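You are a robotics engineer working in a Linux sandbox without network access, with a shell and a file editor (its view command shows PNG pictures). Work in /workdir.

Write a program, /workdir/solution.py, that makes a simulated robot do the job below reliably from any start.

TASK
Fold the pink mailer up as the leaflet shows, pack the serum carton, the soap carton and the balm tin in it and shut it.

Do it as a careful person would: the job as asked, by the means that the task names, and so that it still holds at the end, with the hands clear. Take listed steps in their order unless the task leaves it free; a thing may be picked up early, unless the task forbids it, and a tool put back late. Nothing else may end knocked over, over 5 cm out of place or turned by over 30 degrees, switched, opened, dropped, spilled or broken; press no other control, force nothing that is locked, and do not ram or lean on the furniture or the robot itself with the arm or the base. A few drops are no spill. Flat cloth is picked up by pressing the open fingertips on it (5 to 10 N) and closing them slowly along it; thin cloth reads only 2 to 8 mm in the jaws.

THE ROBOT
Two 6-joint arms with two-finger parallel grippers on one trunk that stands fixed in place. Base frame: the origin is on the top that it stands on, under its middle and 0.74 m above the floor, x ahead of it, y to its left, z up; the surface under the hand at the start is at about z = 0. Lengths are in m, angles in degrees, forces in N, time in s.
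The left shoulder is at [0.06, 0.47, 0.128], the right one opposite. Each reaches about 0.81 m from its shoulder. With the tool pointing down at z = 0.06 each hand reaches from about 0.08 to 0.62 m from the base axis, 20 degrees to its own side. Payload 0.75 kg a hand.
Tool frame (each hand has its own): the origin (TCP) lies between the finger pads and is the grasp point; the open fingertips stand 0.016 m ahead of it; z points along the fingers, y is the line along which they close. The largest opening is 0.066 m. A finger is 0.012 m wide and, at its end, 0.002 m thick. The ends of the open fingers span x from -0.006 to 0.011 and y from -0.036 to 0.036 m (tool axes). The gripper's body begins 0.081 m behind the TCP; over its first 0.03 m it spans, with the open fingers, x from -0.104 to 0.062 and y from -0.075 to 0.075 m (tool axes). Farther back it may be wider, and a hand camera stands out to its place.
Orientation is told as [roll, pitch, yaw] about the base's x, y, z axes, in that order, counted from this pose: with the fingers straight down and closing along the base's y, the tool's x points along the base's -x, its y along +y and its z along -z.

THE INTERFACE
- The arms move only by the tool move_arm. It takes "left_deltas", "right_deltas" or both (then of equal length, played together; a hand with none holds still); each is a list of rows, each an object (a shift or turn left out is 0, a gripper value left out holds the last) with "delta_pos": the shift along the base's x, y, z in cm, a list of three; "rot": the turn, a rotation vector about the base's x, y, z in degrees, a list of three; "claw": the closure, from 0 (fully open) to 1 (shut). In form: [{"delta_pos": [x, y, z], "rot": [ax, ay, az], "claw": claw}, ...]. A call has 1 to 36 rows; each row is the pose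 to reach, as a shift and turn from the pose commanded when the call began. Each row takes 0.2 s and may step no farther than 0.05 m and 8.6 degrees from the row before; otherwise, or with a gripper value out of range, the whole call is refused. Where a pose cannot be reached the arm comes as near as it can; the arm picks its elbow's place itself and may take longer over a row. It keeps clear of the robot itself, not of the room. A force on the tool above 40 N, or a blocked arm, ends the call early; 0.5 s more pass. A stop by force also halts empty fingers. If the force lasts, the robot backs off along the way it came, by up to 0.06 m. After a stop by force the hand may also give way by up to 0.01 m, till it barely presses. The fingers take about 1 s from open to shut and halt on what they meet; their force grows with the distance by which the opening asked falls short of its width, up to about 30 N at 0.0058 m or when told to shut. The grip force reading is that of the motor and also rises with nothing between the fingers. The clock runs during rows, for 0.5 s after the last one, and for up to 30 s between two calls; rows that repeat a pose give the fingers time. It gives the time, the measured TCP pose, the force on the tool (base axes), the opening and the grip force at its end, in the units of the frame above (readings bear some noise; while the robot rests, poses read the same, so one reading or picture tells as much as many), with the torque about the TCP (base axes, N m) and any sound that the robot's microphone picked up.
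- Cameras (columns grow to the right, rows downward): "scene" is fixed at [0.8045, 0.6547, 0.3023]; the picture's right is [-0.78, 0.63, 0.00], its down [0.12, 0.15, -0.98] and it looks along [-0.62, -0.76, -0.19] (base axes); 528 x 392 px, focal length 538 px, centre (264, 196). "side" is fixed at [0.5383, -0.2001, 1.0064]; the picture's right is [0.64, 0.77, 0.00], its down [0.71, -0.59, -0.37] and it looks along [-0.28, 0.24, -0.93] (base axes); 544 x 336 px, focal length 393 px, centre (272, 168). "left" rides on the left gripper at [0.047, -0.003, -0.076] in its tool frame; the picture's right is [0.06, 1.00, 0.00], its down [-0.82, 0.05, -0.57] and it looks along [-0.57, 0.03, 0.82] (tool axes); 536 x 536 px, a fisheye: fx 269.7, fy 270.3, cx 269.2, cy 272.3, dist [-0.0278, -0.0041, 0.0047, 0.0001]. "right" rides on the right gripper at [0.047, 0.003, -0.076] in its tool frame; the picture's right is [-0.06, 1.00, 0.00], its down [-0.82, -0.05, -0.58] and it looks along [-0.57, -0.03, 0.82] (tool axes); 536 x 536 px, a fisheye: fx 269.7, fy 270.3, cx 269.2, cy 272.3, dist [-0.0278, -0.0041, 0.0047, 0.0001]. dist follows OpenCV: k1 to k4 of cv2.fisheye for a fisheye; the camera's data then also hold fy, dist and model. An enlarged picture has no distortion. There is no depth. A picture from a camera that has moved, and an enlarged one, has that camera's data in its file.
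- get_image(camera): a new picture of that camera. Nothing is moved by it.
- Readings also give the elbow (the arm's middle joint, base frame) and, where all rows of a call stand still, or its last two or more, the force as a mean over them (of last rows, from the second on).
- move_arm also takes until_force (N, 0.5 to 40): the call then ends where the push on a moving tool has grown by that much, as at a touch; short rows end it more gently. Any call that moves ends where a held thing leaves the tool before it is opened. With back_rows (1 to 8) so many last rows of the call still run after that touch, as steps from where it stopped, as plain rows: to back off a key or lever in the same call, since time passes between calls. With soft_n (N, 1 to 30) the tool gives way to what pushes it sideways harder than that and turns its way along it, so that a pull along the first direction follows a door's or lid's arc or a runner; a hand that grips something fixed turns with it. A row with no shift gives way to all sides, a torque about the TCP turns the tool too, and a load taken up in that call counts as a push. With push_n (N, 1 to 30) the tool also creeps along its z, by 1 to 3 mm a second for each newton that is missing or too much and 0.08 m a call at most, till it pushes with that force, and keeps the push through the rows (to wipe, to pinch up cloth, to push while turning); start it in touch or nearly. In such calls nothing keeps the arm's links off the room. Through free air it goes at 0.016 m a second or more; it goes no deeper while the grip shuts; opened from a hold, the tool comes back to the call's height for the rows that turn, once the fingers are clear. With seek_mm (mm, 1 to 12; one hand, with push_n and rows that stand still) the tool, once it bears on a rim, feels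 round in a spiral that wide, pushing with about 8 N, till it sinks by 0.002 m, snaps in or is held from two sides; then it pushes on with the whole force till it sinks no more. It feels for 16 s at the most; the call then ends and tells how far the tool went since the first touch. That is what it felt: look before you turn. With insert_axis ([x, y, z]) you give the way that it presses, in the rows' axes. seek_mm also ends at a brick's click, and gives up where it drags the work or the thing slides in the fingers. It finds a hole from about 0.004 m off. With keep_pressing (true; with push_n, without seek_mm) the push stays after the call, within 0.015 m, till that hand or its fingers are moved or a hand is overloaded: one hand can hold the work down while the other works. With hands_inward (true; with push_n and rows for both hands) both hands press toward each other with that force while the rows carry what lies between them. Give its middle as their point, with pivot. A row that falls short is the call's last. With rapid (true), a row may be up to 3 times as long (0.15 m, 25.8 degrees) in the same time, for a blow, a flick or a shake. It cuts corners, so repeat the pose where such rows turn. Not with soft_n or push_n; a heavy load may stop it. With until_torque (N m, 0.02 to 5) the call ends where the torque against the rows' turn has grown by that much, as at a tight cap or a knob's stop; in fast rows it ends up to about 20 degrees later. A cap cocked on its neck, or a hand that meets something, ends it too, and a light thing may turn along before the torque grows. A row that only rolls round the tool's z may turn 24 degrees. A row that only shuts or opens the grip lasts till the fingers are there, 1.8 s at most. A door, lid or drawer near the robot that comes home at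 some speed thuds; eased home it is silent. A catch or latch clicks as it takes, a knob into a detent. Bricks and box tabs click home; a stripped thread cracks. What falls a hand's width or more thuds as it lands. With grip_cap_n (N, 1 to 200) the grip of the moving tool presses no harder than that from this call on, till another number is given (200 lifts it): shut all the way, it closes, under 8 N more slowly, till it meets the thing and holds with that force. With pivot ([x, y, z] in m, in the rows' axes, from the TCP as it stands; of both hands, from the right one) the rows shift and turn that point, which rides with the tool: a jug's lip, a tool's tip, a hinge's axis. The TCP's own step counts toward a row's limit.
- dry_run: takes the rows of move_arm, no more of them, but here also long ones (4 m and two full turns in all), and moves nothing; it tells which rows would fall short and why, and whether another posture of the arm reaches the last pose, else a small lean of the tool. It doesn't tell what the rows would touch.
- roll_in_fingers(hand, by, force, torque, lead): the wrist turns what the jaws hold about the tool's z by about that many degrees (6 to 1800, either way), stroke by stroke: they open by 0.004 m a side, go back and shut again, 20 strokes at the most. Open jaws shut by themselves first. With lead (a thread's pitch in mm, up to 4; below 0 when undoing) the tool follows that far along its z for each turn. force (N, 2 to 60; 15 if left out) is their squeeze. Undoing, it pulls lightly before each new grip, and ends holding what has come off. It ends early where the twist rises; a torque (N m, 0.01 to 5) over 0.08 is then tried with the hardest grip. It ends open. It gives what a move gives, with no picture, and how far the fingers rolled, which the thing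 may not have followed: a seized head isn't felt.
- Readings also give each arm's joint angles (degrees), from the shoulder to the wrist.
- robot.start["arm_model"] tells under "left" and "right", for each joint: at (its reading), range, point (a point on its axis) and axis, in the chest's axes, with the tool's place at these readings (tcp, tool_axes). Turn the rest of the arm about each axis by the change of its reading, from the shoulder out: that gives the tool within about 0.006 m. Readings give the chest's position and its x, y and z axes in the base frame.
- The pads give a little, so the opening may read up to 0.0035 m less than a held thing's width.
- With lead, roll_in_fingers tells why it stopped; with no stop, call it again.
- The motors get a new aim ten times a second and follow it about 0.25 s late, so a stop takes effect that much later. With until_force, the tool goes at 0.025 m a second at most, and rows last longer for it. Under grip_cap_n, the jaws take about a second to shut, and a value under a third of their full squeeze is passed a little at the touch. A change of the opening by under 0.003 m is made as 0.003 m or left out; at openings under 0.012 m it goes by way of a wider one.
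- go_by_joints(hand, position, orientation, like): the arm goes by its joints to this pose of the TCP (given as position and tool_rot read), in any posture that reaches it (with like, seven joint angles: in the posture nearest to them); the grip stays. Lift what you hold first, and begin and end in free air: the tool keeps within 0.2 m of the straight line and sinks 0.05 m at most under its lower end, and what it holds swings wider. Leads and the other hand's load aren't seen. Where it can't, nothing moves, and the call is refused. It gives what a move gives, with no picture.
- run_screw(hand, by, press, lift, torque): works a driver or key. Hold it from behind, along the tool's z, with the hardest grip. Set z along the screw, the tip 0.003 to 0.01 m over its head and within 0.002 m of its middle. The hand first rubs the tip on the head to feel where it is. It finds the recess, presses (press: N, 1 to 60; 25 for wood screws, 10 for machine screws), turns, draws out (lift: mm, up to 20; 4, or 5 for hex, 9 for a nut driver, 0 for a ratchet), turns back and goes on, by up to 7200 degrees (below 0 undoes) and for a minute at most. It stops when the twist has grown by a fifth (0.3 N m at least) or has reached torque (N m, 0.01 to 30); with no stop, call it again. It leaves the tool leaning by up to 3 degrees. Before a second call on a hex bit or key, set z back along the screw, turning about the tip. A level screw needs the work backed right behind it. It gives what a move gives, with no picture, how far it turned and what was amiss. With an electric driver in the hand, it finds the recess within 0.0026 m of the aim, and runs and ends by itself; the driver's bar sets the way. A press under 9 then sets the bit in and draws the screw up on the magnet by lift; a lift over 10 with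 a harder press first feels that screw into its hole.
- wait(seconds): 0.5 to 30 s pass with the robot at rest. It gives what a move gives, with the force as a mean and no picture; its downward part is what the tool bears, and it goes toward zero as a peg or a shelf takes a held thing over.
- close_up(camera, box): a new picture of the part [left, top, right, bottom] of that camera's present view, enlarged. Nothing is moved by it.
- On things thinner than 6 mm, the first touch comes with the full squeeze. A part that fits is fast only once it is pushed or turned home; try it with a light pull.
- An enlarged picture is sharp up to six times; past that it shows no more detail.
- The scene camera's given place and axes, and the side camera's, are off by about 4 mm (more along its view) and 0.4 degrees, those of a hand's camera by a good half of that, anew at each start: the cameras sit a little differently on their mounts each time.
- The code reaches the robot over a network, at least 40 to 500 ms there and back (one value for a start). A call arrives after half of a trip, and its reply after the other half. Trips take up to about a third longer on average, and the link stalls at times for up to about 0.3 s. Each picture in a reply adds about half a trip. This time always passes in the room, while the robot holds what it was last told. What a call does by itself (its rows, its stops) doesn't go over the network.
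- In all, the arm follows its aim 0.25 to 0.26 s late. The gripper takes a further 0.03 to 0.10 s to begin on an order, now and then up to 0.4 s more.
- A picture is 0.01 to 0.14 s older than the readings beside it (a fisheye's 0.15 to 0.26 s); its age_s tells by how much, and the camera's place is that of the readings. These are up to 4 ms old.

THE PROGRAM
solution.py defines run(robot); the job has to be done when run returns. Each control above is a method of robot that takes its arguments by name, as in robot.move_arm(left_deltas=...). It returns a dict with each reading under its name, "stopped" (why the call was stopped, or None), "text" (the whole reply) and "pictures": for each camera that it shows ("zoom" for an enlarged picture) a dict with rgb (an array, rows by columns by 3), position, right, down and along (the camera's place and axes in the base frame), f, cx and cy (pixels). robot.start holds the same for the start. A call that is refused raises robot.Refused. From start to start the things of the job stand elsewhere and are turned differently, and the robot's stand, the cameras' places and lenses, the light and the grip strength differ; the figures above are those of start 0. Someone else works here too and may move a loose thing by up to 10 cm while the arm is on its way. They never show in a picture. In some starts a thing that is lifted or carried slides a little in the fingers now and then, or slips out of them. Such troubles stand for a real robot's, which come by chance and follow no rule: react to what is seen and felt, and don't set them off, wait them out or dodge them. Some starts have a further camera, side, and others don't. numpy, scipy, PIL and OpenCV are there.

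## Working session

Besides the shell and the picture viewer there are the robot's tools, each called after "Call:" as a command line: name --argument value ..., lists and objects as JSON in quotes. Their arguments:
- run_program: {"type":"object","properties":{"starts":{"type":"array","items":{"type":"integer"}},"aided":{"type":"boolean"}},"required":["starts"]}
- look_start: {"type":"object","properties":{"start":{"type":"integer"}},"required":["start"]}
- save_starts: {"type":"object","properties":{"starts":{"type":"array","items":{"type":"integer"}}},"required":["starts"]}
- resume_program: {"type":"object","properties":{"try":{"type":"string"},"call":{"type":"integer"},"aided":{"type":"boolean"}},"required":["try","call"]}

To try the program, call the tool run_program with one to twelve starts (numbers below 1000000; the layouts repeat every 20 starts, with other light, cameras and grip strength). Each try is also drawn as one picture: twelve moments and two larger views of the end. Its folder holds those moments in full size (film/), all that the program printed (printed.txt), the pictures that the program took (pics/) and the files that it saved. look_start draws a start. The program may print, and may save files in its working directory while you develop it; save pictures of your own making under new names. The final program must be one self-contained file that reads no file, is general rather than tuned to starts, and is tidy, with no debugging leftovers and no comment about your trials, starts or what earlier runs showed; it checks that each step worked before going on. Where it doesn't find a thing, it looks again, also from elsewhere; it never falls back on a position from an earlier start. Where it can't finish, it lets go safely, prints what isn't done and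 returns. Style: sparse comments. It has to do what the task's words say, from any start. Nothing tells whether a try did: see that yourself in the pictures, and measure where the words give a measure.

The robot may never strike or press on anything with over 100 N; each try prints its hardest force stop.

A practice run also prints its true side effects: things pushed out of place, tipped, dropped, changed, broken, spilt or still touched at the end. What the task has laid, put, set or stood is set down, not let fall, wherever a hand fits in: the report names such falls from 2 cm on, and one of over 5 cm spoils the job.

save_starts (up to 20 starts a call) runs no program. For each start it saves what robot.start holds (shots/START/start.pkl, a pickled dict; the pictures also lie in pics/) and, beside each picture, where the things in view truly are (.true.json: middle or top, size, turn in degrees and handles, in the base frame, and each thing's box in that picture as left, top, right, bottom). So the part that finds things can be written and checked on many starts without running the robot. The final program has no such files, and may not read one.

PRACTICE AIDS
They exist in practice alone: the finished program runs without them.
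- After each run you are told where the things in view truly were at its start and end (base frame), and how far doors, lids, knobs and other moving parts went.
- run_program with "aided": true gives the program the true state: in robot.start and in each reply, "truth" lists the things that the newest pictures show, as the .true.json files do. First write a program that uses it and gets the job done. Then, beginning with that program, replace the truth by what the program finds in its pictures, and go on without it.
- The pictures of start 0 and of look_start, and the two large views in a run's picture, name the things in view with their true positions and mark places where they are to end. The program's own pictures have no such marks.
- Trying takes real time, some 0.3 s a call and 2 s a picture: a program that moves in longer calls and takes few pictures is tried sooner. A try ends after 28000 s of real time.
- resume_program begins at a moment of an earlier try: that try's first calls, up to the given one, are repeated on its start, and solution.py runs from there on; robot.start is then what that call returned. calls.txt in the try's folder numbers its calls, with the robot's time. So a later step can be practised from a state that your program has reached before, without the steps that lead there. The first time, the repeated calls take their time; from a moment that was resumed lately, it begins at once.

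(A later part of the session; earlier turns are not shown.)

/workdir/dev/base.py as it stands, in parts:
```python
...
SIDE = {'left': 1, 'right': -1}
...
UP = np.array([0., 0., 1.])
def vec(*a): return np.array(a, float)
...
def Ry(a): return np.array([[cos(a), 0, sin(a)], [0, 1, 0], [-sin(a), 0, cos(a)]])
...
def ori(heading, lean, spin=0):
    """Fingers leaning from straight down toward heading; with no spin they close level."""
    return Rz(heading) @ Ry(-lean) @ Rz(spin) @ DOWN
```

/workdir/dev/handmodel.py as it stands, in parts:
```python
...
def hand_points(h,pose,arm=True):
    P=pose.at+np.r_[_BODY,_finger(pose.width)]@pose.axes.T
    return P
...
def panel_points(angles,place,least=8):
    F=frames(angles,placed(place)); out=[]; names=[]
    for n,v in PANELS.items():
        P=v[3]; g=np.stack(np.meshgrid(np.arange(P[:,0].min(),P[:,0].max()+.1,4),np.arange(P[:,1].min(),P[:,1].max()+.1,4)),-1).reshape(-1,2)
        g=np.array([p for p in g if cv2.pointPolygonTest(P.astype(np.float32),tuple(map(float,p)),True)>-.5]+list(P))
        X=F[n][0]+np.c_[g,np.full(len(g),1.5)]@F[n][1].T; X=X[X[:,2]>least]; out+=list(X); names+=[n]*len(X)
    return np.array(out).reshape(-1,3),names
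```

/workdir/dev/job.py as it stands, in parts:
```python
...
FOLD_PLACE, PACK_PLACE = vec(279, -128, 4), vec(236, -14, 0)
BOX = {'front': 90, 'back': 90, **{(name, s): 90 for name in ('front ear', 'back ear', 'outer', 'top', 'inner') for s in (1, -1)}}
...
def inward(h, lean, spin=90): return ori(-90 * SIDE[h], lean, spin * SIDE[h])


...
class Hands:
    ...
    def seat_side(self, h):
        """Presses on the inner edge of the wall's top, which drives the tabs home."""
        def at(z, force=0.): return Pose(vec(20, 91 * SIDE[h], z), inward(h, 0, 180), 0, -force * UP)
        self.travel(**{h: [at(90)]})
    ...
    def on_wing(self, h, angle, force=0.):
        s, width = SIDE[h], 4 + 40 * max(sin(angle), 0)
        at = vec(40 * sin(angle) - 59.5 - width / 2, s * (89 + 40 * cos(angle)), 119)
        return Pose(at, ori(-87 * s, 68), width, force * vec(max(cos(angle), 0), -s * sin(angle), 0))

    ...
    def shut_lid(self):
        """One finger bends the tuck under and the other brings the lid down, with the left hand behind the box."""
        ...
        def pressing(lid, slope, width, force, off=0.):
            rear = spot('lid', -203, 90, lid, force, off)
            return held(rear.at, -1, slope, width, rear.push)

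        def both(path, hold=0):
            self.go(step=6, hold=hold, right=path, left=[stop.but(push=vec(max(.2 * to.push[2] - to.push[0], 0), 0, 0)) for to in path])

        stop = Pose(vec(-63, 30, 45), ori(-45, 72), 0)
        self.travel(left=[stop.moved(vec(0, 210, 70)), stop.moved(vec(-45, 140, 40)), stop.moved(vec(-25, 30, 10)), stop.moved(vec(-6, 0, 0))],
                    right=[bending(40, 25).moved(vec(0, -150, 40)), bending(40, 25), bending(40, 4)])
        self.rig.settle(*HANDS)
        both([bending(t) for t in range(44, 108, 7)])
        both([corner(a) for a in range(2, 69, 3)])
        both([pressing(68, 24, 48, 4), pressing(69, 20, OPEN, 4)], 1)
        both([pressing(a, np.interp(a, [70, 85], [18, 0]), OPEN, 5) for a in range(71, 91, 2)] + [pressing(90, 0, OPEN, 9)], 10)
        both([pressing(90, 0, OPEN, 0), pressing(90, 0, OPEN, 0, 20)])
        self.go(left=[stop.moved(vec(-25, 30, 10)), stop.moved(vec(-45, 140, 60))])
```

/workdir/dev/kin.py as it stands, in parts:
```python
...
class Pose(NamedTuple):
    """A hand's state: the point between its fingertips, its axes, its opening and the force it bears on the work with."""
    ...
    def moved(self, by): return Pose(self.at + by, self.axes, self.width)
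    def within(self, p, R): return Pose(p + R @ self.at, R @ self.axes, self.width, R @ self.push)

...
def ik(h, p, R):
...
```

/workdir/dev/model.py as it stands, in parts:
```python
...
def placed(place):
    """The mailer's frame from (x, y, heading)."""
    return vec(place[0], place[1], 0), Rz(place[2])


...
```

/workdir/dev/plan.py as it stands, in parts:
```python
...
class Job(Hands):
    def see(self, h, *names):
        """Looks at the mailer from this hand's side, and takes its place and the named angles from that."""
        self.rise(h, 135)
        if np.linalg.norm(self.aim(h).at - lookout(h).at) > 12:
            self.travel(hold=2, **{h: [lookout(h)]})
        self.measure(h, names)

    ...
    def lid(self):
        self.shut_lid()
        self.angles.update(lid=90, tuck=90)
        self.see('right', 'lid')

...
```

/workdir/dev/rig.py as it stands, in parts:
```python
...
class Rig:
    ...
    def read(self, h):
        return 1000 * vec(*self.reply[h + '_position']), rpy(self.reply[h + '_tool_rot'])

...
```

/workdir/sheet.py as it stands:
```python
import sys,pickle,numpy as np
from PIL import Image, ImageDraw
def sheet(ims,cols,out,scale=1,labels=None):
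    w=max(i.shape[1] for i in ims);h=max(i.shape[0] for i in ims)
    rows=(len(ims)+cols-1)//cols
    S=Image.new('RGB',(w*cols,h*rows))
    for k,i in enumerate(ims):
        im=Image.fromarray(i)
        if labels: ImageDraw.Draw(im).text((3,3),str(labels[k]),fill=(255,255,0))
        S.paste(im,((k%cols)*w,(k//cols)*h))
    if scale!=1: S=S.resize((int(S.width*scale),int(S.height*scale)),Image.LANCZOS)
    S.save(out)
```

```bash
cd /workdir/dev; cat plan.py devx.py sim.py
```

```text
# ---------------------------------------------------------------- the job

# name: (size, place in the box, the hand's forward lean and sideways tilt, the grip's offset along the item)
ITEMS = {'balm tin': (vec(48, 48, 22), (22, -5), 0, 0, 0),
         'soap carton': (vec(68, 44, 22), (-19, 45), 19, 7, 0),
         'serum carton': (vec(96, 29, 29), (-2, -53), 15, -7, -8)}


def lookout(h): return Pose(vec(35, 165 * SIDE[h], 160), inward(h, 18))


class Job(Hands):
    def see(self, h, *names):
        """Looks at the mailer from this hand's side, and takes its place and the named angles from that."""
        self.rise(h, 135)
        if np.linalg.norm(self.aim(h).at - lookout(h).at) > 12:
            self.travel(hold=2, **{h: [lookout(h)]})
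        self.measure(h, names)

    def hold(self, h, u, v, axes, force=18):
        near = self.aim(h).at[2] < 30
        self.rise(h, 22)
        self.pin(h, u, v, axes, force, 18 if near else 130)
        self.see(other(h))

    def until(self, h, name, least, expect, action):
        """Repeats the action until the crease is seen to stand at this angle or more."""
        for _ in range(3):
            self.angles.pop(name, None)
            action()
            self.angles.update({name: expect} if np.isscalar(expect) else expect)
            self.see(h, *([name] if np.isscalar(expect) else expect))
            if self.angles[name] >= least:
                return
        raise Stuck('the crease of the %s did not take' % (name if isinstance(name, str) else name[0]))

    def square_blank(self):
        for _ in range(3):
            self.see('right')
            if (abs(self.place - FOLD_PLACE) < [7, 7, 2.5]).all():
                return
            self.pin('left', 20, 80, inward('left', 40, 0), 5, 90)
            self.pin('right', 20, -80, inward('right', 15), 5, 90)
            self.drag(HANDS, FOLD_PLACE, False)
            self.rise('left', 60)
        self.see('right')

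    def front_wall(self):
        self.hold('left', 85, 50, inward('left', 40, 0))
        self.until('right', ('front ear', -1), 14, 29, lambda: self.lift('right', vec(85, -94.5, 0), 55.8, 62, 7))
        self.hold('left', 30, 45, inward('left', 40, 0))
        self.until('right', 'front', 14, 28, self.wedge_front_wall)
        self.hold('left', -18, -22, ori(-35, 38, 90))
        self.until('right', 'front', 86, 95, lambda: self.fold('right', vec(59, -22, 0), vec(1, 0, 0), 61.3, ori(150, 45, 90), 0, 170, 10, 10))

    def ears(self, h):
        s = SIDE[h]
        v, grip = (45, ori(-65, 35, 90)) if s < 0 else (-45, inward('right', 8, 180))
        hinge, ear = vec(-88, 94.5 * s, 0), ('back ear', s)
        self.hold(other(h), -88, v, grip)
        self.until(h, ear, 14, 29, lambda: self.lift(h, hinge, 55.8, 62, 7))
        self.until(h, ear, 82, 93, lambda: self.fold(h, hinge, vec(0, s, 0), 55.8, inward(h, 35), 30, 173, 2))
        self.hold(other(h), -24, v, grip, 18 if s < 0 else 24)
        self.until(h, ('front ear', s), 82, {('front ear', s): 93, 'front': 88}, lambda: (self.sweep_front_ear(h), self.crease_front_ear(h)))

    def right_ears(self): self.ears('right')

    def left_ears(self):
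        self.see('left')
        self.ears('left')

    def crease_side(self, h):
        s = SIDE[h]
        self.until(h, ('inner', s), 14, {('inner', s): 25, ('top', s): 8}, lambda: self.lift(h, vec(0, 162.5 * s, 0), 62.7, 70, 9))
        self.until(h, ('top', s), 42, {('outer', s): 48, ('top', s): 54, ('inner', s): 25}, lambda: (self.raise_side(h), self.crease_top(h)))

    def close_side(self, h):
        s = SIDE[h]
        for name in ('outer', 'top', 'inner'):
            del self.angles[name, s]
        self.roll_side(h)
        self.leave_side(h)
        self.seat_side(h)
        self.angles.update({(name, s): 90 for name in ('outer', 'top', 'inner')})

    def left_crease(self): self.crease_side('left')

    def back_wall(self):
        self.see('right')
        self.take_back_ear()
        self.raise_back_wall()
        self.angles['back'] = 88
        self.see('left', 'back')

    def left_side(self):
        self.close_side('left')
        self.take_side('left')
        self.leave_back_ear()
        self.see('right')

    def right_crease(self): self.crease_side('right')

    def right_side(self):
        self.close_side('right')
        self.see('right')

    def bring_box(self):
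        self.rig.travel(right=[Pose(vec(300, -300, 190), inward('right', 10))])
        self.drag(['left'], PACK_PLACE, True)
        self.let_side_go('left')
        self.see('left')

    def pack(self, name):
        rig, (size, (u, v), lean, tilt, off) = self.rig, ITEMS[name]
        grip = Pose(vec(off, 0, 9), ori(180, lean, 180), min(size[1] + 26, OPEN))
        gate = grip.within(vec(35, 170, 95), np.eye(3))
        at, yaw = self.find(name, None)
        self.rise('left', 160)
        rig.travel(hold=2, left=[grip.within(at + 90 * UP, Rz(yaw)).but(width=OPEN)])
        at, yaw = self.find(name, (at, yaw))
        take = grip.within(at, Rz(yaw))
        rig.go(step=15, left=[take.moved((size[2] + 10) * UP), take.moved((size[2] - 3) * UP)])
        rig.settle('left')
        rig.go(step=10, left=[take])
        rig.go(hold=5, left=[take.but(width=0)])
        held = grip.but(width=0)
        put = held.within(vec(u, v, CARD + size[1] / 2 * abs(sin(tilt))), Rx(tilt))
        rig.go(step=15, left=[held.within(at + 80 * UP, Rz(yaw))])
        self.travel(left=[gate.but(width=0), put.moved(vec(10, 0, 85))])
        self.measure('left', ())
        self.go(step=15, left=[put.moved(70 * UP), put.moved(30 * UP)])
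        rig.settle('left')
        self.go(step=6, left=[put.moved(-UP)])
        self.go(hold=3, left=[put.but(width=size[1] + 5)])
        self.go(step=15, left=[put.moved(by).but(width=size[1] + 5) for by in (60 * UP, vec(15, 0, 95))])
        self.see('left')

    def tin(self): self.pack('balm tin')
    def soap(self): self.pack('soap carton')
    def serum(self): self.pack('serum carton')

    def flaps(self):
        self.take_tuck('left', 0)
        self.crease_tuck('left')
        self.angles['tuck'] = 55
        for h in ('right', 'left'):
            if h == 'left':
                self.take_tuck('right', 55)
            self.pinch_wing(h)
            self.leave_wing(h)
            self.angles['wing', SIDE[h]] = 96
            self.leave_tuck(other(h), 55)
            self.see(other(h), ('wing', SIDE[h]), 'tuck')

    def lid(self):
        self.shut_lid()
        self.angles.update(lid=90, tuck=90)
        self.see('right', 'lid')

    STEPS = (square_blank, front_wall, right_ears, left_ears, left_crease, back_wall, left_side, right_crease, right_side,
             bring_box, tin, soap, serum, flaps, lid)


# ---- dev only
import sys, traceback
np.set_printoptions(suppress=True,linewidth=200,precision=1)
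SHORT={'front wall':'front','back wall':'back','lid':'lid'}
for _w,_s in (('left',-1),('right',1)):
    for _a,_b in (('front ear','front ear'),('back ear','back ear'),('outer wall','outer'),('wall top','top'),('inner wall','inner'),('lid wing','wing')): SHORT[_w+' '+_a]=(_b,_s)
def truth(r): return {t['name'].replace('pink mailer ',''):t for t in r.get('truth',[])}
def tangles(r): return {SHORT.get(k,'tuck' if 'tuck' in k or 'flap' in k else k):t['now'] for k,t in truth(r).items() if 'now' in t}
def sname(k): return k if isinstance(k,str) else ''.join(w[:2] for w in k[0].split())+'+-'[k[1]<0]
def tplace(T):
    c=np.array(T['pink mailer']['centre'])[:2]*1000; a=wrap(2*(T['pink mailer']['yaw']-90))/2
    loc={'front wall':(59,0),'back wall':(-59,0),'left outer wall':(0,-98),'right outer wall':(0,98)}
    A=np.array([(0,0)]+[loc[k] for k in loc if k in T]); B=np.array([c]+[np.array(T[k]['pivot'][:2])*1000 for k in loc if k in T])
    return least_squares(lambda x:np.r_[(A@Rz(x[2])[:2,:2].T+x[:2]-B).ravel(),(x[2]-a)*1.0],[*c,a]).x
DRY=False
class D: log=[]; looks=[]; marks={}; job=None; gauge=np.zeros(3); known={}; rig=None
def packed(view):
    v={k:x for k,x in view.items() if k not in('pink','light','rgb')}; v['png']=cv2.imencode('.png',view['rgb'])[1]; return v
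def _call(self,name,**args):
    reply=getattr(self.robot,name)(**args)
    if 'left_position' in reply: self.reply=reply
    self.heard+=reply['text'].count('click')
    D.known.update(truth(reply)); D.rig=self
    st=[(f.name,f.lineno) for f in traceback.extract_stack()[:-1] if f.filename.endswith('solution.py') and f.name not in('<lambda>','send','go','travel','<module>','run')]
    D.log.append(dict(name=name,stack=st,args={k:(len(v) if 'deltas' in k else v) for k,v in args.items()},reply={k:v for k,v in reply.items() if k not in('pictures','arm_model')},
        aim={h:tuple(a.aim) for h,a in self.arms.items()},pose={h:tuple(self.pose(h)) for h in HANDS},low={h:a.low for h,a in self.arms.items()},place=None if D.job is None else D.job.place.copy()))
    return reply
Rig.call=_call
def state_of(job):
    return dict(arms={h:dict(vars(a),aim=tuple(a.aim),sent=tuple(a.sent)) for h,a in job.rig.arms.items()},calls=len(D.log)+D.base,gauge=D.gauge,known=dict(D.known),
        job={k:pickle.loads(pickle.dumps(v)) for k,v in vars(job).items() if k!='rig'},fixed=job.rig.fixed)
def restore(robot,S):
    rig=Rig(robot); rig.fixed=S['fixed']
    for h,a in S['arms'].items():
        vars(rig.arms[h]).update(a)
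        for k in ('aim','sent'): setattr(rig.arms[h],k,Pose(*a[k]))
    job=Job(rig,S['job']['place']); vars(job).update(S['job']); D.gauge=S['gauge']; D.known=dict(S['known']); D.base=S['calls']
    return job
def gather(job,h,tag,names=(),centre=None,half=150):
    rig=job.rig; views=[rig.look(h),rig.zoom('scene',placed(job.place)[0]+[0,0,50] if centre is None else centre,half)]
    if D.more:
        if 'side' in rig.fixed: views.append(rig.zoom('side',placed(job.place)[0]+[0,0,50] if centre is None else centre,half+70))
    D.looks.append(dict(tag=tag,call=len(D.log)+D.base,step=D.step,hand=h,names=names,views=[packed(v) for v in views],place=job.place.copy(),angles=dict(job.angles),truth=dict(D.known),fresh=truth(D.log[-1]['reply']),gauge=D.gauge,
        poses={k:tuple(rig.pose(k)) for k in HANDS}))
def t_measure(self,h,names):
    if DRY: return
    gather(self,h,'mailer',names)
    if 'pink mailer' not in truth(D.log[-1]['reply']): self.rig.look('scene')
    self.place=tplace(truth(D.log[-1]['reply']))+D.gauge
    A=tangles({'truth':D.known.values()}); self.angles.update({k:A[k] for k in names if k in A})
def t_find(self,name,near):
    if not DRY:
        if near is None: self.rig.look('scene')
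        else: gather(self,'left','item',(name,),near[0],110)
    t=D.known[name]; yaw=t['yaw']%180 if name!='balm tin' else 70
    return vec(*(1000*vec(*t['centre'][:2])+D.gauge[:2]),1000*t['foot_top_z'][0]),min(yaw,104)
def dev_run(robot,first=None,last=None,aided=('measure','find'),more=True):
    D.base=0; D.more=more; D.step='calibrate'; D.known.update(truth(robot.start)); job=None
    if 'measure' in aided: Job.measure=t_measure
    if 'find' in aided: Job.find=t_find
    names=[s.__name__ for s in Job.STEPS]
    try:
        if first: job=restore(robot,STATE)
        elif DRY: rig=Rig(robot); [rig.jump(h,PARK[h]) for h in HANDS]; job=Job(rig,vec(*D.dry_place))
        else:
            rig=Rig(robot); job=Job(rig,calibrate(rig))
            if aided: rig.look('scene'); D.gauge=job.place-tplace(truth(D.log[-1]['reply']))
        D.job=job
        for step in Job.STEPS[names.index(first) if first else 0:names.index(last)+1 if last else None]:
            D.step=step.__name__; D.marks[D.step]=state_of(job)
            if DRY: print('\n==',D.step,file=sys.stderr)
            step(job)
        print('DONE',D.step); D.marks['end']=state_of(job)
    except Stuck as e:
        print('STUCK in',D.step,e)
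        if DRY: raise
    finally:
        if not DRY: pickle.dump(dict(log=D.log,looks=D.looks,marks=D.marks,base=D.base,gauge=D.gauge),open('dev.pkl','wb'))
# offline dry run of solution.py against an ideal robot: catches exceptions, reach and hand-to-hand clearance
import sys,pickle,os,io,contextlib
os.makedirs('/tmp/dry',exist_ok=True); os.chdir('/tmp/dry')
exec(compile(open('/workdir/solution.py').read(),'/workdir/solution.py','exec'))
exec(open('/workdir/dev/handmodel.py').read())
start=pickle.load(open('/workdir/runs/023_start4/log.pkl','rb'))[0][2]; D.dry_place=eval(os.environ.get('PLACE','279,-128,4'))
OVER=True; WHERE=[]
class Ideal:
    class Refused(Exception): pass
    def __init__(s):
        s.plan={}; s.done=0; s.start=start; s.n=0; s.t=0; s.rig=None; s.key=None; s.tree=None
        s.cmd={h:(1000*vec(*start[h+'_position']),rpy(start[h+'_tool_rot'])) for h in HANDS}; s.w={h:66. for h in HANDS}
        if 'STATE' in globals():
            s.cmd={h:STATE['arms'][h]['sent'][:2] for h in HANDS}; s.w={h:STATE['arms'][h]['sent'][2] for h in HANDS}; s.start=s.reply()
    def reply(s):
        r=dict(start,t=s.t,stopped=None,text='')
        for h in HANDS:
            p,R=s.cmd[h]
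            if s.rig:
                q=ik(h,p,R); a=s.rig.arms[h]; sag,band=droop(h,q,a.aim.push); p,R=fk(h,q+sag-a.way*band*.9-a.trim)
            r[h+'_position']=list(p/1000); r[h+'_tool_rot']=list(Rotation.from_matrix(R@DOWN).as_euler('xyz',degrees=True)); r[h+'_grip_width']=s.w[h]/1000
        return r
    def move_arm(s,left_deltas=None,right_deltas=None,**k):
        s.n+=1; base=dict(s.cmd); worst=(99,0); near={}; low={}; items={}
        job=JOB[0] if JOB else None; key=job and (tuple(job.angles.items()),tuple(job.place))
        if job and key!=s.key: s.key=key; X,s.names=panel_points(job.angles,job.place); s.tree=cKDTree(X) if len(X) else None
        for i in range(len(left_deltas or right_deltas)):
            for h,d in (('left',left_deltas),('right',right_deltas)):
                if d: s.cmd[h]=(base[h][0]+10*vec(*d[i]['delta_pos']),rv(d[i]['rot'])@base[h][1]); s.w[h]=66*(1-d[i]['claw'])
            s.t+=.2
            true={}
            for h in HANDS:
                q=ik(h,*s.cmd[h]); a=s.rig.arms[h]; push=(s.plan[h][s.done+i].push if h in s.plan and s.done+i<len(s.plan[h]) else a.aim.push)
                true[h]=fk(h,q+droop(h,q,push)[0]+a.offset); true[h]=(true[h][0]-a.low*UP,true[h][1])
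            worst=min(worst,(clearance({h:Pose(p+R@TIP,R,s.w[h]) for h,(p,R) in true.items()}),i))
            for h,(p,R) in true.items():
                P=hand_points(h,Pose(p+R@TIP,R,s.w[h])); body=((P-p-R@TIP)@R[:,2]<-70)
                m=(P[:,1]>138)&(P[:,0]>160)&(P[:,0]<385)
                if m.any() and 'pack' not in WHERE and D.step not in('flaps','lid'): items[h]=min(items.get(h,99),P[m,2].min())
                low[h]=min(low.get(h,99),P[body,2].min())
                if s.tree is not None and (left_deltas if h=='left' else right_deltas):
                    d,k=s.tree.query(P,distance_upper_bound=30); a=d.argmin()
                    if d[a]<near.get(h,(5,))[0]: near[h]=(d[a],sname(s.names[k[a]]),i,(P[a]-p-R@TIP)@R)
        s.done+=i+1
        for h,v in near.items(): print('!',s.n,'/'.join(WHERE[-3:]),h,'%.0f from %s row %d at'%v[:3],v[3].round(),file=sys.stderr)
        for h,v in low.items():
            if v<8: print('!',s.n,'/'.join(WHERE[-3:]),h,'body at z %.0f'%v,file=sys.stderr)
        for h,v in items.items():
            if v<48: print('!',s.n,'/'.join(WHERE[-3:]),h,'over the items at z %.0f'%v,file=sys.stderr)
        s.t+=.5
        if worst[0]<15: print('!',s.n,'/'.join(WHERE[-3:]),'hands clear by %.0f at row %d'%worst,file=sys.stderr)
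        return s.reply()
    def go_by_joints(s,hand,position,orientation): s.n+=1; s.cmd[hand]=(1000*vec(*position),rpy(orientation)); return s.reply()
    def wait(s,seconds): s.n+=1; s.t+=seconds; return s.reply()
    def get_image(s,camera): s.n+=1; return s.reply()
    def close_up(s,camera,box): s.n+=1; r=s.reply(); r['pictures']={'zoom':r['pictures'][camera]}; return r
_i=Rig.__init__
def _init(self,robot): _i(self,robot); robot.rig=self
Rig.__init__=_init
JOB=[]
_h=Hands.__init__
def _hinit(self,*a): _h(self,*a); JOB[:]=[self]
Hands.__init__=_hinit
_g=Rig.go
def _go(self,step=25.,turn=6.,hold=0,lead=.9,**paths):
    self.robot.plan=divided(paths,{h:self.arms[h].aim for h in paths},step,turn); self.robot.done=0
    r=_g(self,step,turn,hold,lead,**paths); self.robot.plan={}; return r
Rig.go=_go
DRY=True
_c=Rig.call
def _cc(self,name,**a):
    WHERE[:]=[f.name for f in traceback.extract_stack() if f.filename.endswith('solution.py') and f.name not in('<lambda>','send','go','<module>','run','dev_run','until','against')][1:]
    return _c(self,name,**a)
Rig.call=_cc
R=Ideal()
with contextlib.redirect_stdout(io.StringIO()): run(R)
print('\ndry ok',R.n,'calls',round(R.t),'s')
```

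```bash
cd /workdir; cat dev/tools.py dev/handmodel.py dev/h.py; ./mk ''; time python3 dev/sim.py 2>&1 | tail -80
```

```text
import sys,glob,json,os
from PIL import Image, ImageDraw
_d=os.path.dirname(os.path.abspath(__file__))
for _f in open(_d+'/LIB').read().split(): exec(compile(open(_d+'/'+_f).read(),_f,'exec'))
sys.path.insert(0,_d+'/..')
from sheet import sheet
def rundir(pat): return sorted(glob.glob('/workdir/runs/'+pat))[-1]
def load(pat,f='log.pkl'): return pickle.load(open(rundir(pat)+'/'+f,'rb'))
def dense(P,step=4.):
    out=[]
    for a,b in zip(P,np.roll(P,-1,0)):
        n=max(1,int(np.linalg.norm(b-a)/step)); out+=[a+(b-a)*k/n for k in range(n)]
    return np.array(out)
def overlay(c,place,q={},scale=1,gain=1.0):
    im=cv2.resize(np.clip(c['rgb']*gain,0,255).astype(np.uint8),None,fx=scale,fy=scale,interpolation=cv2.INTER_CUBIC)
    F=frames(q,placed(place))
    for n,P in [(n,v[3]) for n,v in PANELS.items()]+[('floor',s) for s in SLOTS]:
        P=dense(P); X=F[n][0]+np.c_[P,np.full(len(P),CARD/2)]@F[n][1].T
        uv=project(c,X)*scale-0.5
        if np.abs(uv).max()<5000: cv2.polylines(im,[np.round(uv*16).astype(np.int32)],True,(0,255,0),1,cv2.LINE_AA,4)
    return im
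class Fake:
    def __init__(s,start): s.start=start
def zooms(pat,cols=4,scale=.75,gain=1.5,kind='zoom',pick=None):
    fs=[f for f in sorted(glob.glob(rundir(pat)+'/pics/*'+kind+'.png')) if '/000_' not in f]
    if pick is not None: fs=[fs[i] for i in pick]
    sheet([np.clip(np.array(Image.open(f))[...,:3]*gain,0,255).astype(np.uint8) for f in fs],min(cols,len(fs)),'/workdir/v/a.png',scale,[os.path.basename(f)[:-4] for f in fs])
def trace(pat,h,a,b,state='state.pkl',low=None):
    log=load(pat); S=load(pat,state); rig=Rig(Fake(log[0][2])); restore(rig,S)
    if low is not None: rig.arms[h].low=low
    pl=None
    for i,(n,args,r) in enumerate(log):
        T=truth(r)
        if 'pink mailer' in T: pl=tplace(T)+S['gauge']
        if a<=i<=b and 'left_position' in r:
            rig.reply=r; p,R=rig.pose(h)[:2]; P,M=placed(pl); w=rig.width(h)
            tips=sorted([M.T@(p+s*R[:,1]*w/2-P) for s in (1,-1)],key=lambda x:x[2])
            print(i,n[:4],len(args.get(h+'_deltas',[])),tips[0],tips[1],rig.force(h),'%.0f'%w,' '.join('%s=%.1f'%(sname(k),v) for k,v in tangles(r).items() if abs(v)>.45))
def commands(log,h,sent=None):
    """(index, list of commanded joint rows, actual joints, reply) for each move"""
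    rd=lambda r:(1000*vec(*r[h+'_position']),rpy(r[h+'_tool_rot']))
    sent=sent or rd(log[0][2]); out=[]
    for i,(n,a,r) in enumerate(log):
        if n=='go_by_joints' and a['hand']==h:
            sent=(1000*vec(*a['position']),rpy(a['orientation'])); out.append((i,[ik(h,*sent)],ik(h,*rd(r)),r))
        if n=='move_arm' and a.get(h+'_deltas'):
            rows=[(sent[0]+10*vec(*d['delta_pos']),rv(d['rot'])@sent[1]) for d in a[h+'_deltas']]; sent=rows[-1]
            out.append((i,[ik(h,*x) for x in rows],ik(h,*rd(r)),r))
            if r['stopped'] or 'measured one' in r['text']: sent=rd(r)
    return out
from scipy.spatial import cKDTree
def _box(x0,x1,y0,y1,z0,z1,st=8):
    g=[np.linspace(a,b,max(2,int(abs(b-a)/st)+1)) for a,b in ((x0,x1),(y0,y1),(z0,z1))]
    P=np.stack(np.meshgrid(*g,indexing='ij'),-1); m=np.ones(P.shape[:3],bool); m[1:-1,1:-1,1:-1]=False
    return P[m]
_BODY=np.r_[_box(-33,33,-75,75,-112,-88),_box(15,58,-11,11,-104,-80),_box(-125,-72,-25,25,-148,-97),_box(-72,-30,-15,15,-150,-125),_box(-32,32,-32,32,-245,-112,12)]
def _finger(w):
    out=[]
    for z in np.arange(0,-89,-4.):
        x0,x1=-np.interp(-z,[0,58],[5,31]),np.interp(-z,[0,58],[5,24]); y0=w/2+np.interp(-z,[0,58],[0,5.5]); y1=w/2+np.interp(-z,[0,45],[2,24])
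        out+=[(x,y*s,z) for x in np.linspace(x0,x1,4) for y in (y0,y1) for s in (1,-1)]
    return np.array(out)
def hand_points(h,pose,arm=True):
    P=pose.at+np.r_[_BODY,_finger(pose.width)]@pose.axes.T
    return P
def clearance(poses):
    if np.linalg.norm(poses['left'].at-poses['right'].at)>380: return 99
    return cKDTree(hand_points('left',poses['left'])).query(hand_points('right',poses['right']),distance_upper_bound=99)[0].min()

def panel_points(angles,place,least=8):
    F=frames(angles,placed(place)); out=[]; names=[]
    for n,v in PANELS.items():
        P=v[3]; g=np.stack(np.meshgrid(np.arange(P[:,0].min(),P[:,0].max()+.1,4),np.arange(P[:,1].min(),P[:,1].max()+.1,4)),-1).reshape(-1,2)
        g=np.array([p for p in g if cv2.pointPolygonTest(P.astype(np.float32),tuple(map(float,p)),True)>-.5]+list(P))
        X=F[n][0]+np.c_[g,np.full(len(g),1.5)]@F[n][1].T; X=X[X[:,2]>least]; out+=list(X); names+=[n]*len(X)
    return np.array(out).reshape(-1,3),names
exec(open('/workdir/dev/tools.py').read().replace("os.path.abspath(__file__)","'/workdir/dev/tools.py'"))
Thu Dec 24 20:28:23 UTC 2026
! 122 crease_side/raise_side left over the items at z 21
! 123 crease_side/raise_side/along_side left 2 from in+ row 2 at [-16.  22. -24.]
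! 123 crease_side/raise_side/along_side left over the items at z 31
! 128 crease_side/crease_top/along_side hands clear by 14 at row 6

== back_wall
! 136 take_back_ear right 1 from baea- row 0 at [ 2.  4. -4.]
! 137 raise_back_wall right 0 from baea- row 6 at [  2.  -1. -12.]
! 138 raise_back_wall right 1 from frea- row 0 at [-19.   3. -32.]

== left_side
! 143 close_side/roll_side/along_side right 0 from baea- row 7 at [  3.   2. -16.]
! 145 close_side/roll_side left 1 from frea+ row 8 at [-23.  -4. -40.]
! 146 close_side/leave_side left 2 from frea+ row 0 at [-5. -6. -0.]
! 149 seat_side/travel/travel left 4 from lid row 9 at [ 33.  75. -88.]
! 151 close_side/seat_side left 1 from frea+ row 5 at [ 2.  0. -0.]
! 152 close_side/seat_side left 2 from frea+ row 0 at [ 6.  4. -4.]
! 153 take_side/travel/travel left 4 from tuck row 1 at [ 33.  75. -88.]
! 155 take_side left 1 from ou+ row 0 at [ 2.  0. -4.]
! 156 take_side left 1 from ou+ row 0 at [ 2.  0. -4.]
! 157 leave_back_ear right 1 from baea- row 0 at [-2.  2.  0.]

== right_crease
! 172 crease_side/raise_side/along_side left 0 from ou+ row 0 at [ 2.  1. -8.]
! 172 crease_side/raise_side/along_side right 1 from in- row 3 at [ -5. -20.   0.]
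! 173 crease_side/raise_side/along_side left 0 from ou+ row 2 at [ 2.  1. -8.]
! 175 crease_side/crease_top/along_side left 0 from ou+ row 0 at [ 2.  1. -8.]
! 176 crease_side/crease_top/along_side left 1 from frea+ row 3 at [-19.  -3. -32.]
! 177 crease_side/crease_top/along_side left 1 from frea+ row 6 at [-19.  -3. -32.]
! 178 crease_side/crease_top/along_side left 0 from ou+ row 3 at [-9.  1. -8.]

== right_side
! 185 close_side/roll_side/along_side left 1 from ou+ row 0 at [-9.  1. -8.]
! 187 close_side/roll_side right 1 from frea- row 7 at [-18.   5. -28.]
! 188 close_side/leave_side right 1 from frea- row 0 at [-5.  6. -0.]
! 191 seat_side/travel/travel right 4 from lid row 9 at [ 33. -75. -88.]
! 193 close_side/seat_side right 5 from frea- row 7 at [2. 2. 0.]

== bring_box
! 198 drag left 1 from ou+ row 1 at [ -5. -10. -16.]
! 199 let_side_go left 1 from in+ row 0 at [ 2. -6. -8.]

== tin

== soap
! 223 pack left 4 from in+ row 0 at [-27.  48. -48.]

== serum
! 235 pack left 4 from in- row 0 at [-27. -41. -48.]

== flaps
! 241 take_tuck left 0 from tuck row 0 at [ 2. -4. -4.]
! 242 crease_tuck left 0 from tuck row 0 at [ 2. -4. -4.]
! 245 pinch_wing left 1 from tuck row 0 at [ -7.  -3. -28.]
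! 245 pinch_wing right 0 from wi- row 11 at [ 2. 15. -8.]
! 246 pinch_wing left 1 from tuck row 0 at [ -5.  -2. -20.]
! 246 pinch_wing right 1 from lid row 0 at [-28.   5. -52.]
! 247 leave_wing right 1 from lid row 2 at [-5. 13. -0.]
! 248 leave_tuck left 1 from tuck row 0 at [ -5.  -2. -20.]
! 253 take_tuck right 1 from tuck row 0 at [  2.   8. -12.]
! 255 pinch_wing right 1 from tuck row 12 at [  2.   8. -12.]
! 255 pinch_wing left 0 from wi+ row 10 at [-12. -13. -16.]
! 256 pinch_wing left 1 from lid row 0 at [-3. -6. -8.]
! 256 pinch_wing right 1 from tuck row 0 at [  2.   8. -12.]
! 257 leave_wing left 1 from lid row 2 at [ -5. -13.  -0.]
! 258 leave_tuck right 1 from tuck row 0 at [  2.   8. -12.]

== lid
! 261 shut_lid/travel/travel left 1 from tuck row 20 at [-125.  -17.  -97.]
! 262 shut_lid/travel/travel right 0 from tuck row 12 at [  5. -23.   0.]
! 263 shut_lid/both left 1 from back row 1 at [-5.  0.  0.]
! 263 shut_lid/both right 0 from tuck row 10 at [  4. -35. -32.]
! 264 shut_lid/both left 1 from back row 22 at [-5. -0. -0.]
! 264 shut_lid/both right 0 from tuck row 11 at [-31.  42. -64.]
! 265 shut_lid/both left 1 from back row 0 at [-7.  4. -4.]
! 266 shut_lid/both left 1 from back row 0 at [-7.  4. -4.]
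! 267 shut_lid/both left 1 from back row 0 at [-9.  6. -8.]
! 267 shut_lid/both right 3 from tuck row 4 at [ -33.   75. -112.]

dry ok 270 calls 607 s
real	0m15.452s
user	0m15.238s
sys	0m0.126s
```

```bash
cd /workdir; python3 dev/sim.py 2>&1 | head -75; for p in 250,-90,33 293,-135,-23 247,-135,33 293,-87,-23; do echo PLACE $p; ./mk 'last="square_blank"' >/dev/null; PLACE=$p python3 dev/sim.py 2>&1 | tail -12; done
```

```text
== square_blank

== front_wall
! 24 wedge_front_wall right 1 from frea- row 10 at [  4. -37. -40.]
! 25 wedge_front_wall right 1 from frea- row 0 at [  4. -55. -40.]
! 26 wedge_front_wall right 1 from frea- row 6 at [  5. -35.   0.]

== right_ears
! 67 ears/sweep_front_ear right 0 from frea- row 15 at [  3. -10. -16.]
! 68 ears/sweep_front_ear right 1 from frea- row 1 at [-30. -24. -56.]
! 71 ears/crease_front_ear right 1 from front row 2 at [5. 2. 0.]

== left_ears
! 81 ears/hold/pin right 4 from baea- row 0 at [-31.   6. -64.]
! 103 ears/sweep_front_ear left 1 from frea+ row 21 at [-28.  24. -52.]
! 104 ears/sweep_front_ear left 1 from frea+ row 4 at [-27.  24. -48.]
! 107 ears/crease_front_ear left 1 from front row 2 at [-7.  4. -4.]

== left_crease
! 122 crease_side/raise_side left over the items at z 21
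! 123 crease_side/raise_side/along_side left 2 from in+ row 2 at [-16.  22. -24.]
! 123 crease_side/raise_side/along_side left over the items at z 31
! 128 crease_side/crease_top/along_side hands clear by 14 at row 6

== back_wall
! 136 take_back_ear right 1 from baea- row 0 at [ 2.  4. -4.]
! 137 raise_back_wall right 0 from baea- row 6 at [  2.  -1. -12.]
! 138 raise_back_wall right 1 from frea- row 0 at [-19.   3. -32.]

== left_side
! 143 close_side/roll_side/along_side right 0 from baea- row 7 at [  3.   2. -16.]
! 145 close_side/roll_side left 1 from frea+ row 8 at [-23.  -4. -40.]
! 146 close_side/leave_side left 2 from frea+ row 0 at [-5. -6. -0.]
! 149 seat_side/travel/travel left 4 from lid row 9 at [ 33.  75. -88.]
! 151 close_side/seat_side left 1 from frea+ row 5 at [ 2.  0. -0.]
! 152 close_side/seat_side left 2 from frea+ row 0 at [ 6.  4. -4.]
! 153 take_side/travel/travel left 4 from tuck row 1 at [ 33.  75. -88.]
! 155 take_side left 1 from ou+ row 0 at [ 2.  0. -4.]
! 156 take_side left 1 from ou+ row 0 at [ 2.  0. -4.]
! 157 leave_back_ear right 1 from baea- row 0 at [-2.  2.  0.]

== right_crease
! 172 crease_side/raise_side/along_side left 0 from ou+ row 0 at [ 2.  1. -8.]
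! 172 crease_side/raise_side/along_side right 1 from in- row 3 at [ -5. -20.   0.]
! 173 crease_side/raise_side/along_side left 0 from ou+ row 2 at [ 2.  1. -8.]
! 175 crease_side/crease_top/along_side left 0 from ou+ row 0 at [ 2.  1. -8.]
! 176 crease_side/crease_top/along_side left 1 from frea+ row 3 at [-19.  -3. -32.]
! 177 crease_side/crease_top/along_side left 1 from frea+ row 6 at [-19.  -3. -32.]
! 178 crease_side/crease_top/along_side left 0 from ou+ row 3 at [-9.  1. -8.]

== right_side
! 185 close_side/roll_side/along_side left 1 from ou+ row 0 at [-9.  1. -8.]
! 187 close_side/roll_side right 1 from frea- row 7 at [-18.   5. -28.]
! 188 close_side/leave_side right 1 from frea- row 0 at [-5.  6. -0.]
! 191 seat_side/travel/travel right 4 from lid row 9 at [ 33. -75. -88.]
! 193 close_side/seat_side right 5 from frea- row 7 at [2. 2. 0.]

== bring_box
! 198 drag left 1 from ou+ row 1 at [ -5. -10. -16.]
! 199 let_side_go left 1 from in+ row 0 at [ 2. -6. -8.]

== tin

== soap
! 223 pack left 4 from in+ row 0 at [-27.  48. -48.]

== serum
! 235 pack left 4 from in- row 0 at [-27. -41. -48.]

== flaps
! 241 take_tuck left 0 from tuck row 0 at [ 2. -4. -4.]
! 242 crease_tuck left 0 from tuck row 0 at [ 2. -4. -4.]
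! 245 pinch_wing left 1 from tuck row 0 at [ -7.  -3. -28.]
! 245 pinch_wing right 0 from wi- row 11 at [ 2. 15. -8.]
PLACE 250,-90,33

== square_blank

dry ok 15 calls 22 s
PLACE 293,-135,-23

== square_blank

dry ok 15 calls 24 s
PLACE 247,-135,33

== square_blank

dry ok 15 calls 22 s
PLACE 293,-87,-23

== square_blank

dry ok 15 calls 24 s
```

```bash
cd /workdir; cat > /tmp/t.py <<'E'
exec(open('/workdir/dev/h.py').read())
class J(Hands): pass
j=J(None,PACK_PLACE)
stop = Pose(vec(-63, 30, 45), ori(-45, 72), 0)
P=[j.on_wing('left',75).moved(vec(0,60,25)),stop.moved(vec(0, 210, 70)), stop.moved(vec(-45, 140, 40)), stop.moved(vec(-25, 30, 10)), stop.moved(vec(-6, 0, 0))]
X,names=panel_points({**BOX,'back':88,'tuck':55,('wing',1):96,('wing',-1):96},PACK_PLACE); T=cKDTree(X)
for p in P:
    w=p.within(*placed(PACK_PLACE)); d,k=T.query(hand_points('left',w)); print(w.at,ik('left',*w.tool),d.min(),names[k[d.argmin()]])
E
python3 /tmp/t.py; grep -n "shut_lid" -A45 dev/old/*.py | grep -n "travel\|stop" | head -20
```

```text
20:dev/old/job_v1.py-285-        stop = Pose(vec(-63, 30, 45), ori(-45, 72), 0)
22:dev/old/job_v1.py-287-            self.go(step=6, right=path, left=[stop.but(push=vec(max(-to.push[0] + .2 * to.push[2], 0), 0, 0)) for to in path], **options)
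24:dev/old/job_v1.py-289-        self.travel(left=[stop.moved(vec(-25, 150, 80)), stop.moved(vec(-25, 30, 20)), stop.moved(vec(-6, 0, 0))],
36:dev/old/job_v1.py-301-        self.go(left=[stop.moved(vec(-25, 30, 20))])Traceback (most recent call last):
  File "/tmp/t.py", line 6, in <module>
    X,names=panel_points({**BOX,'back':88,'tuck':55,('wing',1):96,('wing',-1):96},PACK_PLACE); T=cKDTree(X)
            ^^^^^^^^^^^^
NameError: name 'panel_points' is not defined
```

```bash
cd /workdir; sed -i "s#^exec(open('/workdir/dev/tools.py').*#&\nexec(open('/workdir/dev/handmodel.py').read())#" dev/h.py; python3 /tmp/t.py
```

```text
[193.8 145.4 144. ] [  45.6  -19.7  152.1  107.5   40.  -130.6] 68.47930256432703 ('wing', 1)
[173. 226. 115.] [ 107.5  -25.8  168.6 -101.    59.2  141.4] 149.43523833424766 ('outer', 1)
[128. 156.  85.] [ 114.2    0.3  155.1 -101.3   65.1  154.5] 88.5530531891517 ('outer', 1)
[148.  46.  55.] [ 101.4   18.5  135.1 -112.8   59.3  154.4] 24.50286726943474 back
[167.  16.  45.] [  96.9   23.1  129.2 -116.7   56.9  154.1] 5.95695917825442 back
```

```bash
cd /workdir; python3 - <<'E'
import re
s=open('dev/job.py').read()
s=s.replace("""return Pose(vec(20, 91 * SIDE[h], z), inward(h, 0, 180), 0, -force * UP)""","""return Pose(vec(14, 91 * SIDE[h], z), Ry(12) @ inward(h, 0, 180), 0, -force * UP)""")
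s=s.replace("""left=[stop.moved(vec(0, 210, 70)), stop.moved(vec(-45, 140, 40)), stop.moved(vec(-25, 30, 10)), stop.moved(vec(-6, 0, 0))],""","""left=[stop.moved(vec(-30, 160, 80)), stop.moved(vec(-25, 30, 15)), stop.moved(vec(-6, 0, 0))],""")
open('dev/job.py','w').write(s)
s=open('dev/plan.py').read()
s=s.replace("""    def lid(self):
        self.shut_lid()""","""    def lid(self):
        self.see('left', ('wing', 1))
        self.shut_lid()""")
s=s.replace("v, grip = (45, ori(-65, 35, 90)) if s < 0 else (-45, inward('right', 8, 180))","v, grip = (45, ori(-65, 35, 90)) if s < 0 else (-38, inward('right', 8, 180))")
open('dev/plan.py','w').write(s)
E
./mk ''; python3 dev/sim.py 2>&1 | grep -A14 "== lid\|seat_side/tr\|== left_ears" | grep -v "ear\b" | head -70
```

```text
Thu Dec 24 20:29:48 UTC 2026
== left_ears

== left_crease
! 122 crease_side/raise_side left over the items at z 21
! 123 crease_side/raise_side/along_side left 2 from in+ row 2 at [-16.  22. -24.]
! 123 crease_side/raise_side/along_side left over the items at z 31

== back_wall
! 137 raise_back_wall right 0 from baea- row 6 at [  2.  -1. -12.]
! 138 raise_back_wall right 1 from frea- row 0 at [-19.   3. -32.]
--
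== lid
! 262 shut_lid/travel/travel right 0 from tuck row 23 at [  5. -23.  -0.]
! 263 shut_lid/both left 1 from back row 1 at [-5.  0.  0.]
! 263 shut_lid/both right 0 from tuck row 10 at [  4. -35. -32.]
! 264 shut_lid/both left 1 from back row 22 at [-5.  0.  0.]
! 264 shut_lid/both right 0 from tuck row 11 at [-31.  42. -64.]
! 265 shut_lid/both left 1 from back row 0 at [-7.  4. -4.]
! 266 shut_lid/both left 1 from back row 0 at [-7.  4. -4.]
! 267 shut_lid/both left 1 from back row 0 at [-9.  6. -8.]
! 267 shut_lid/both right 3 from tuck row 4 at [ -33.   75. -112.]

dry ok 270 calls 608 s
```

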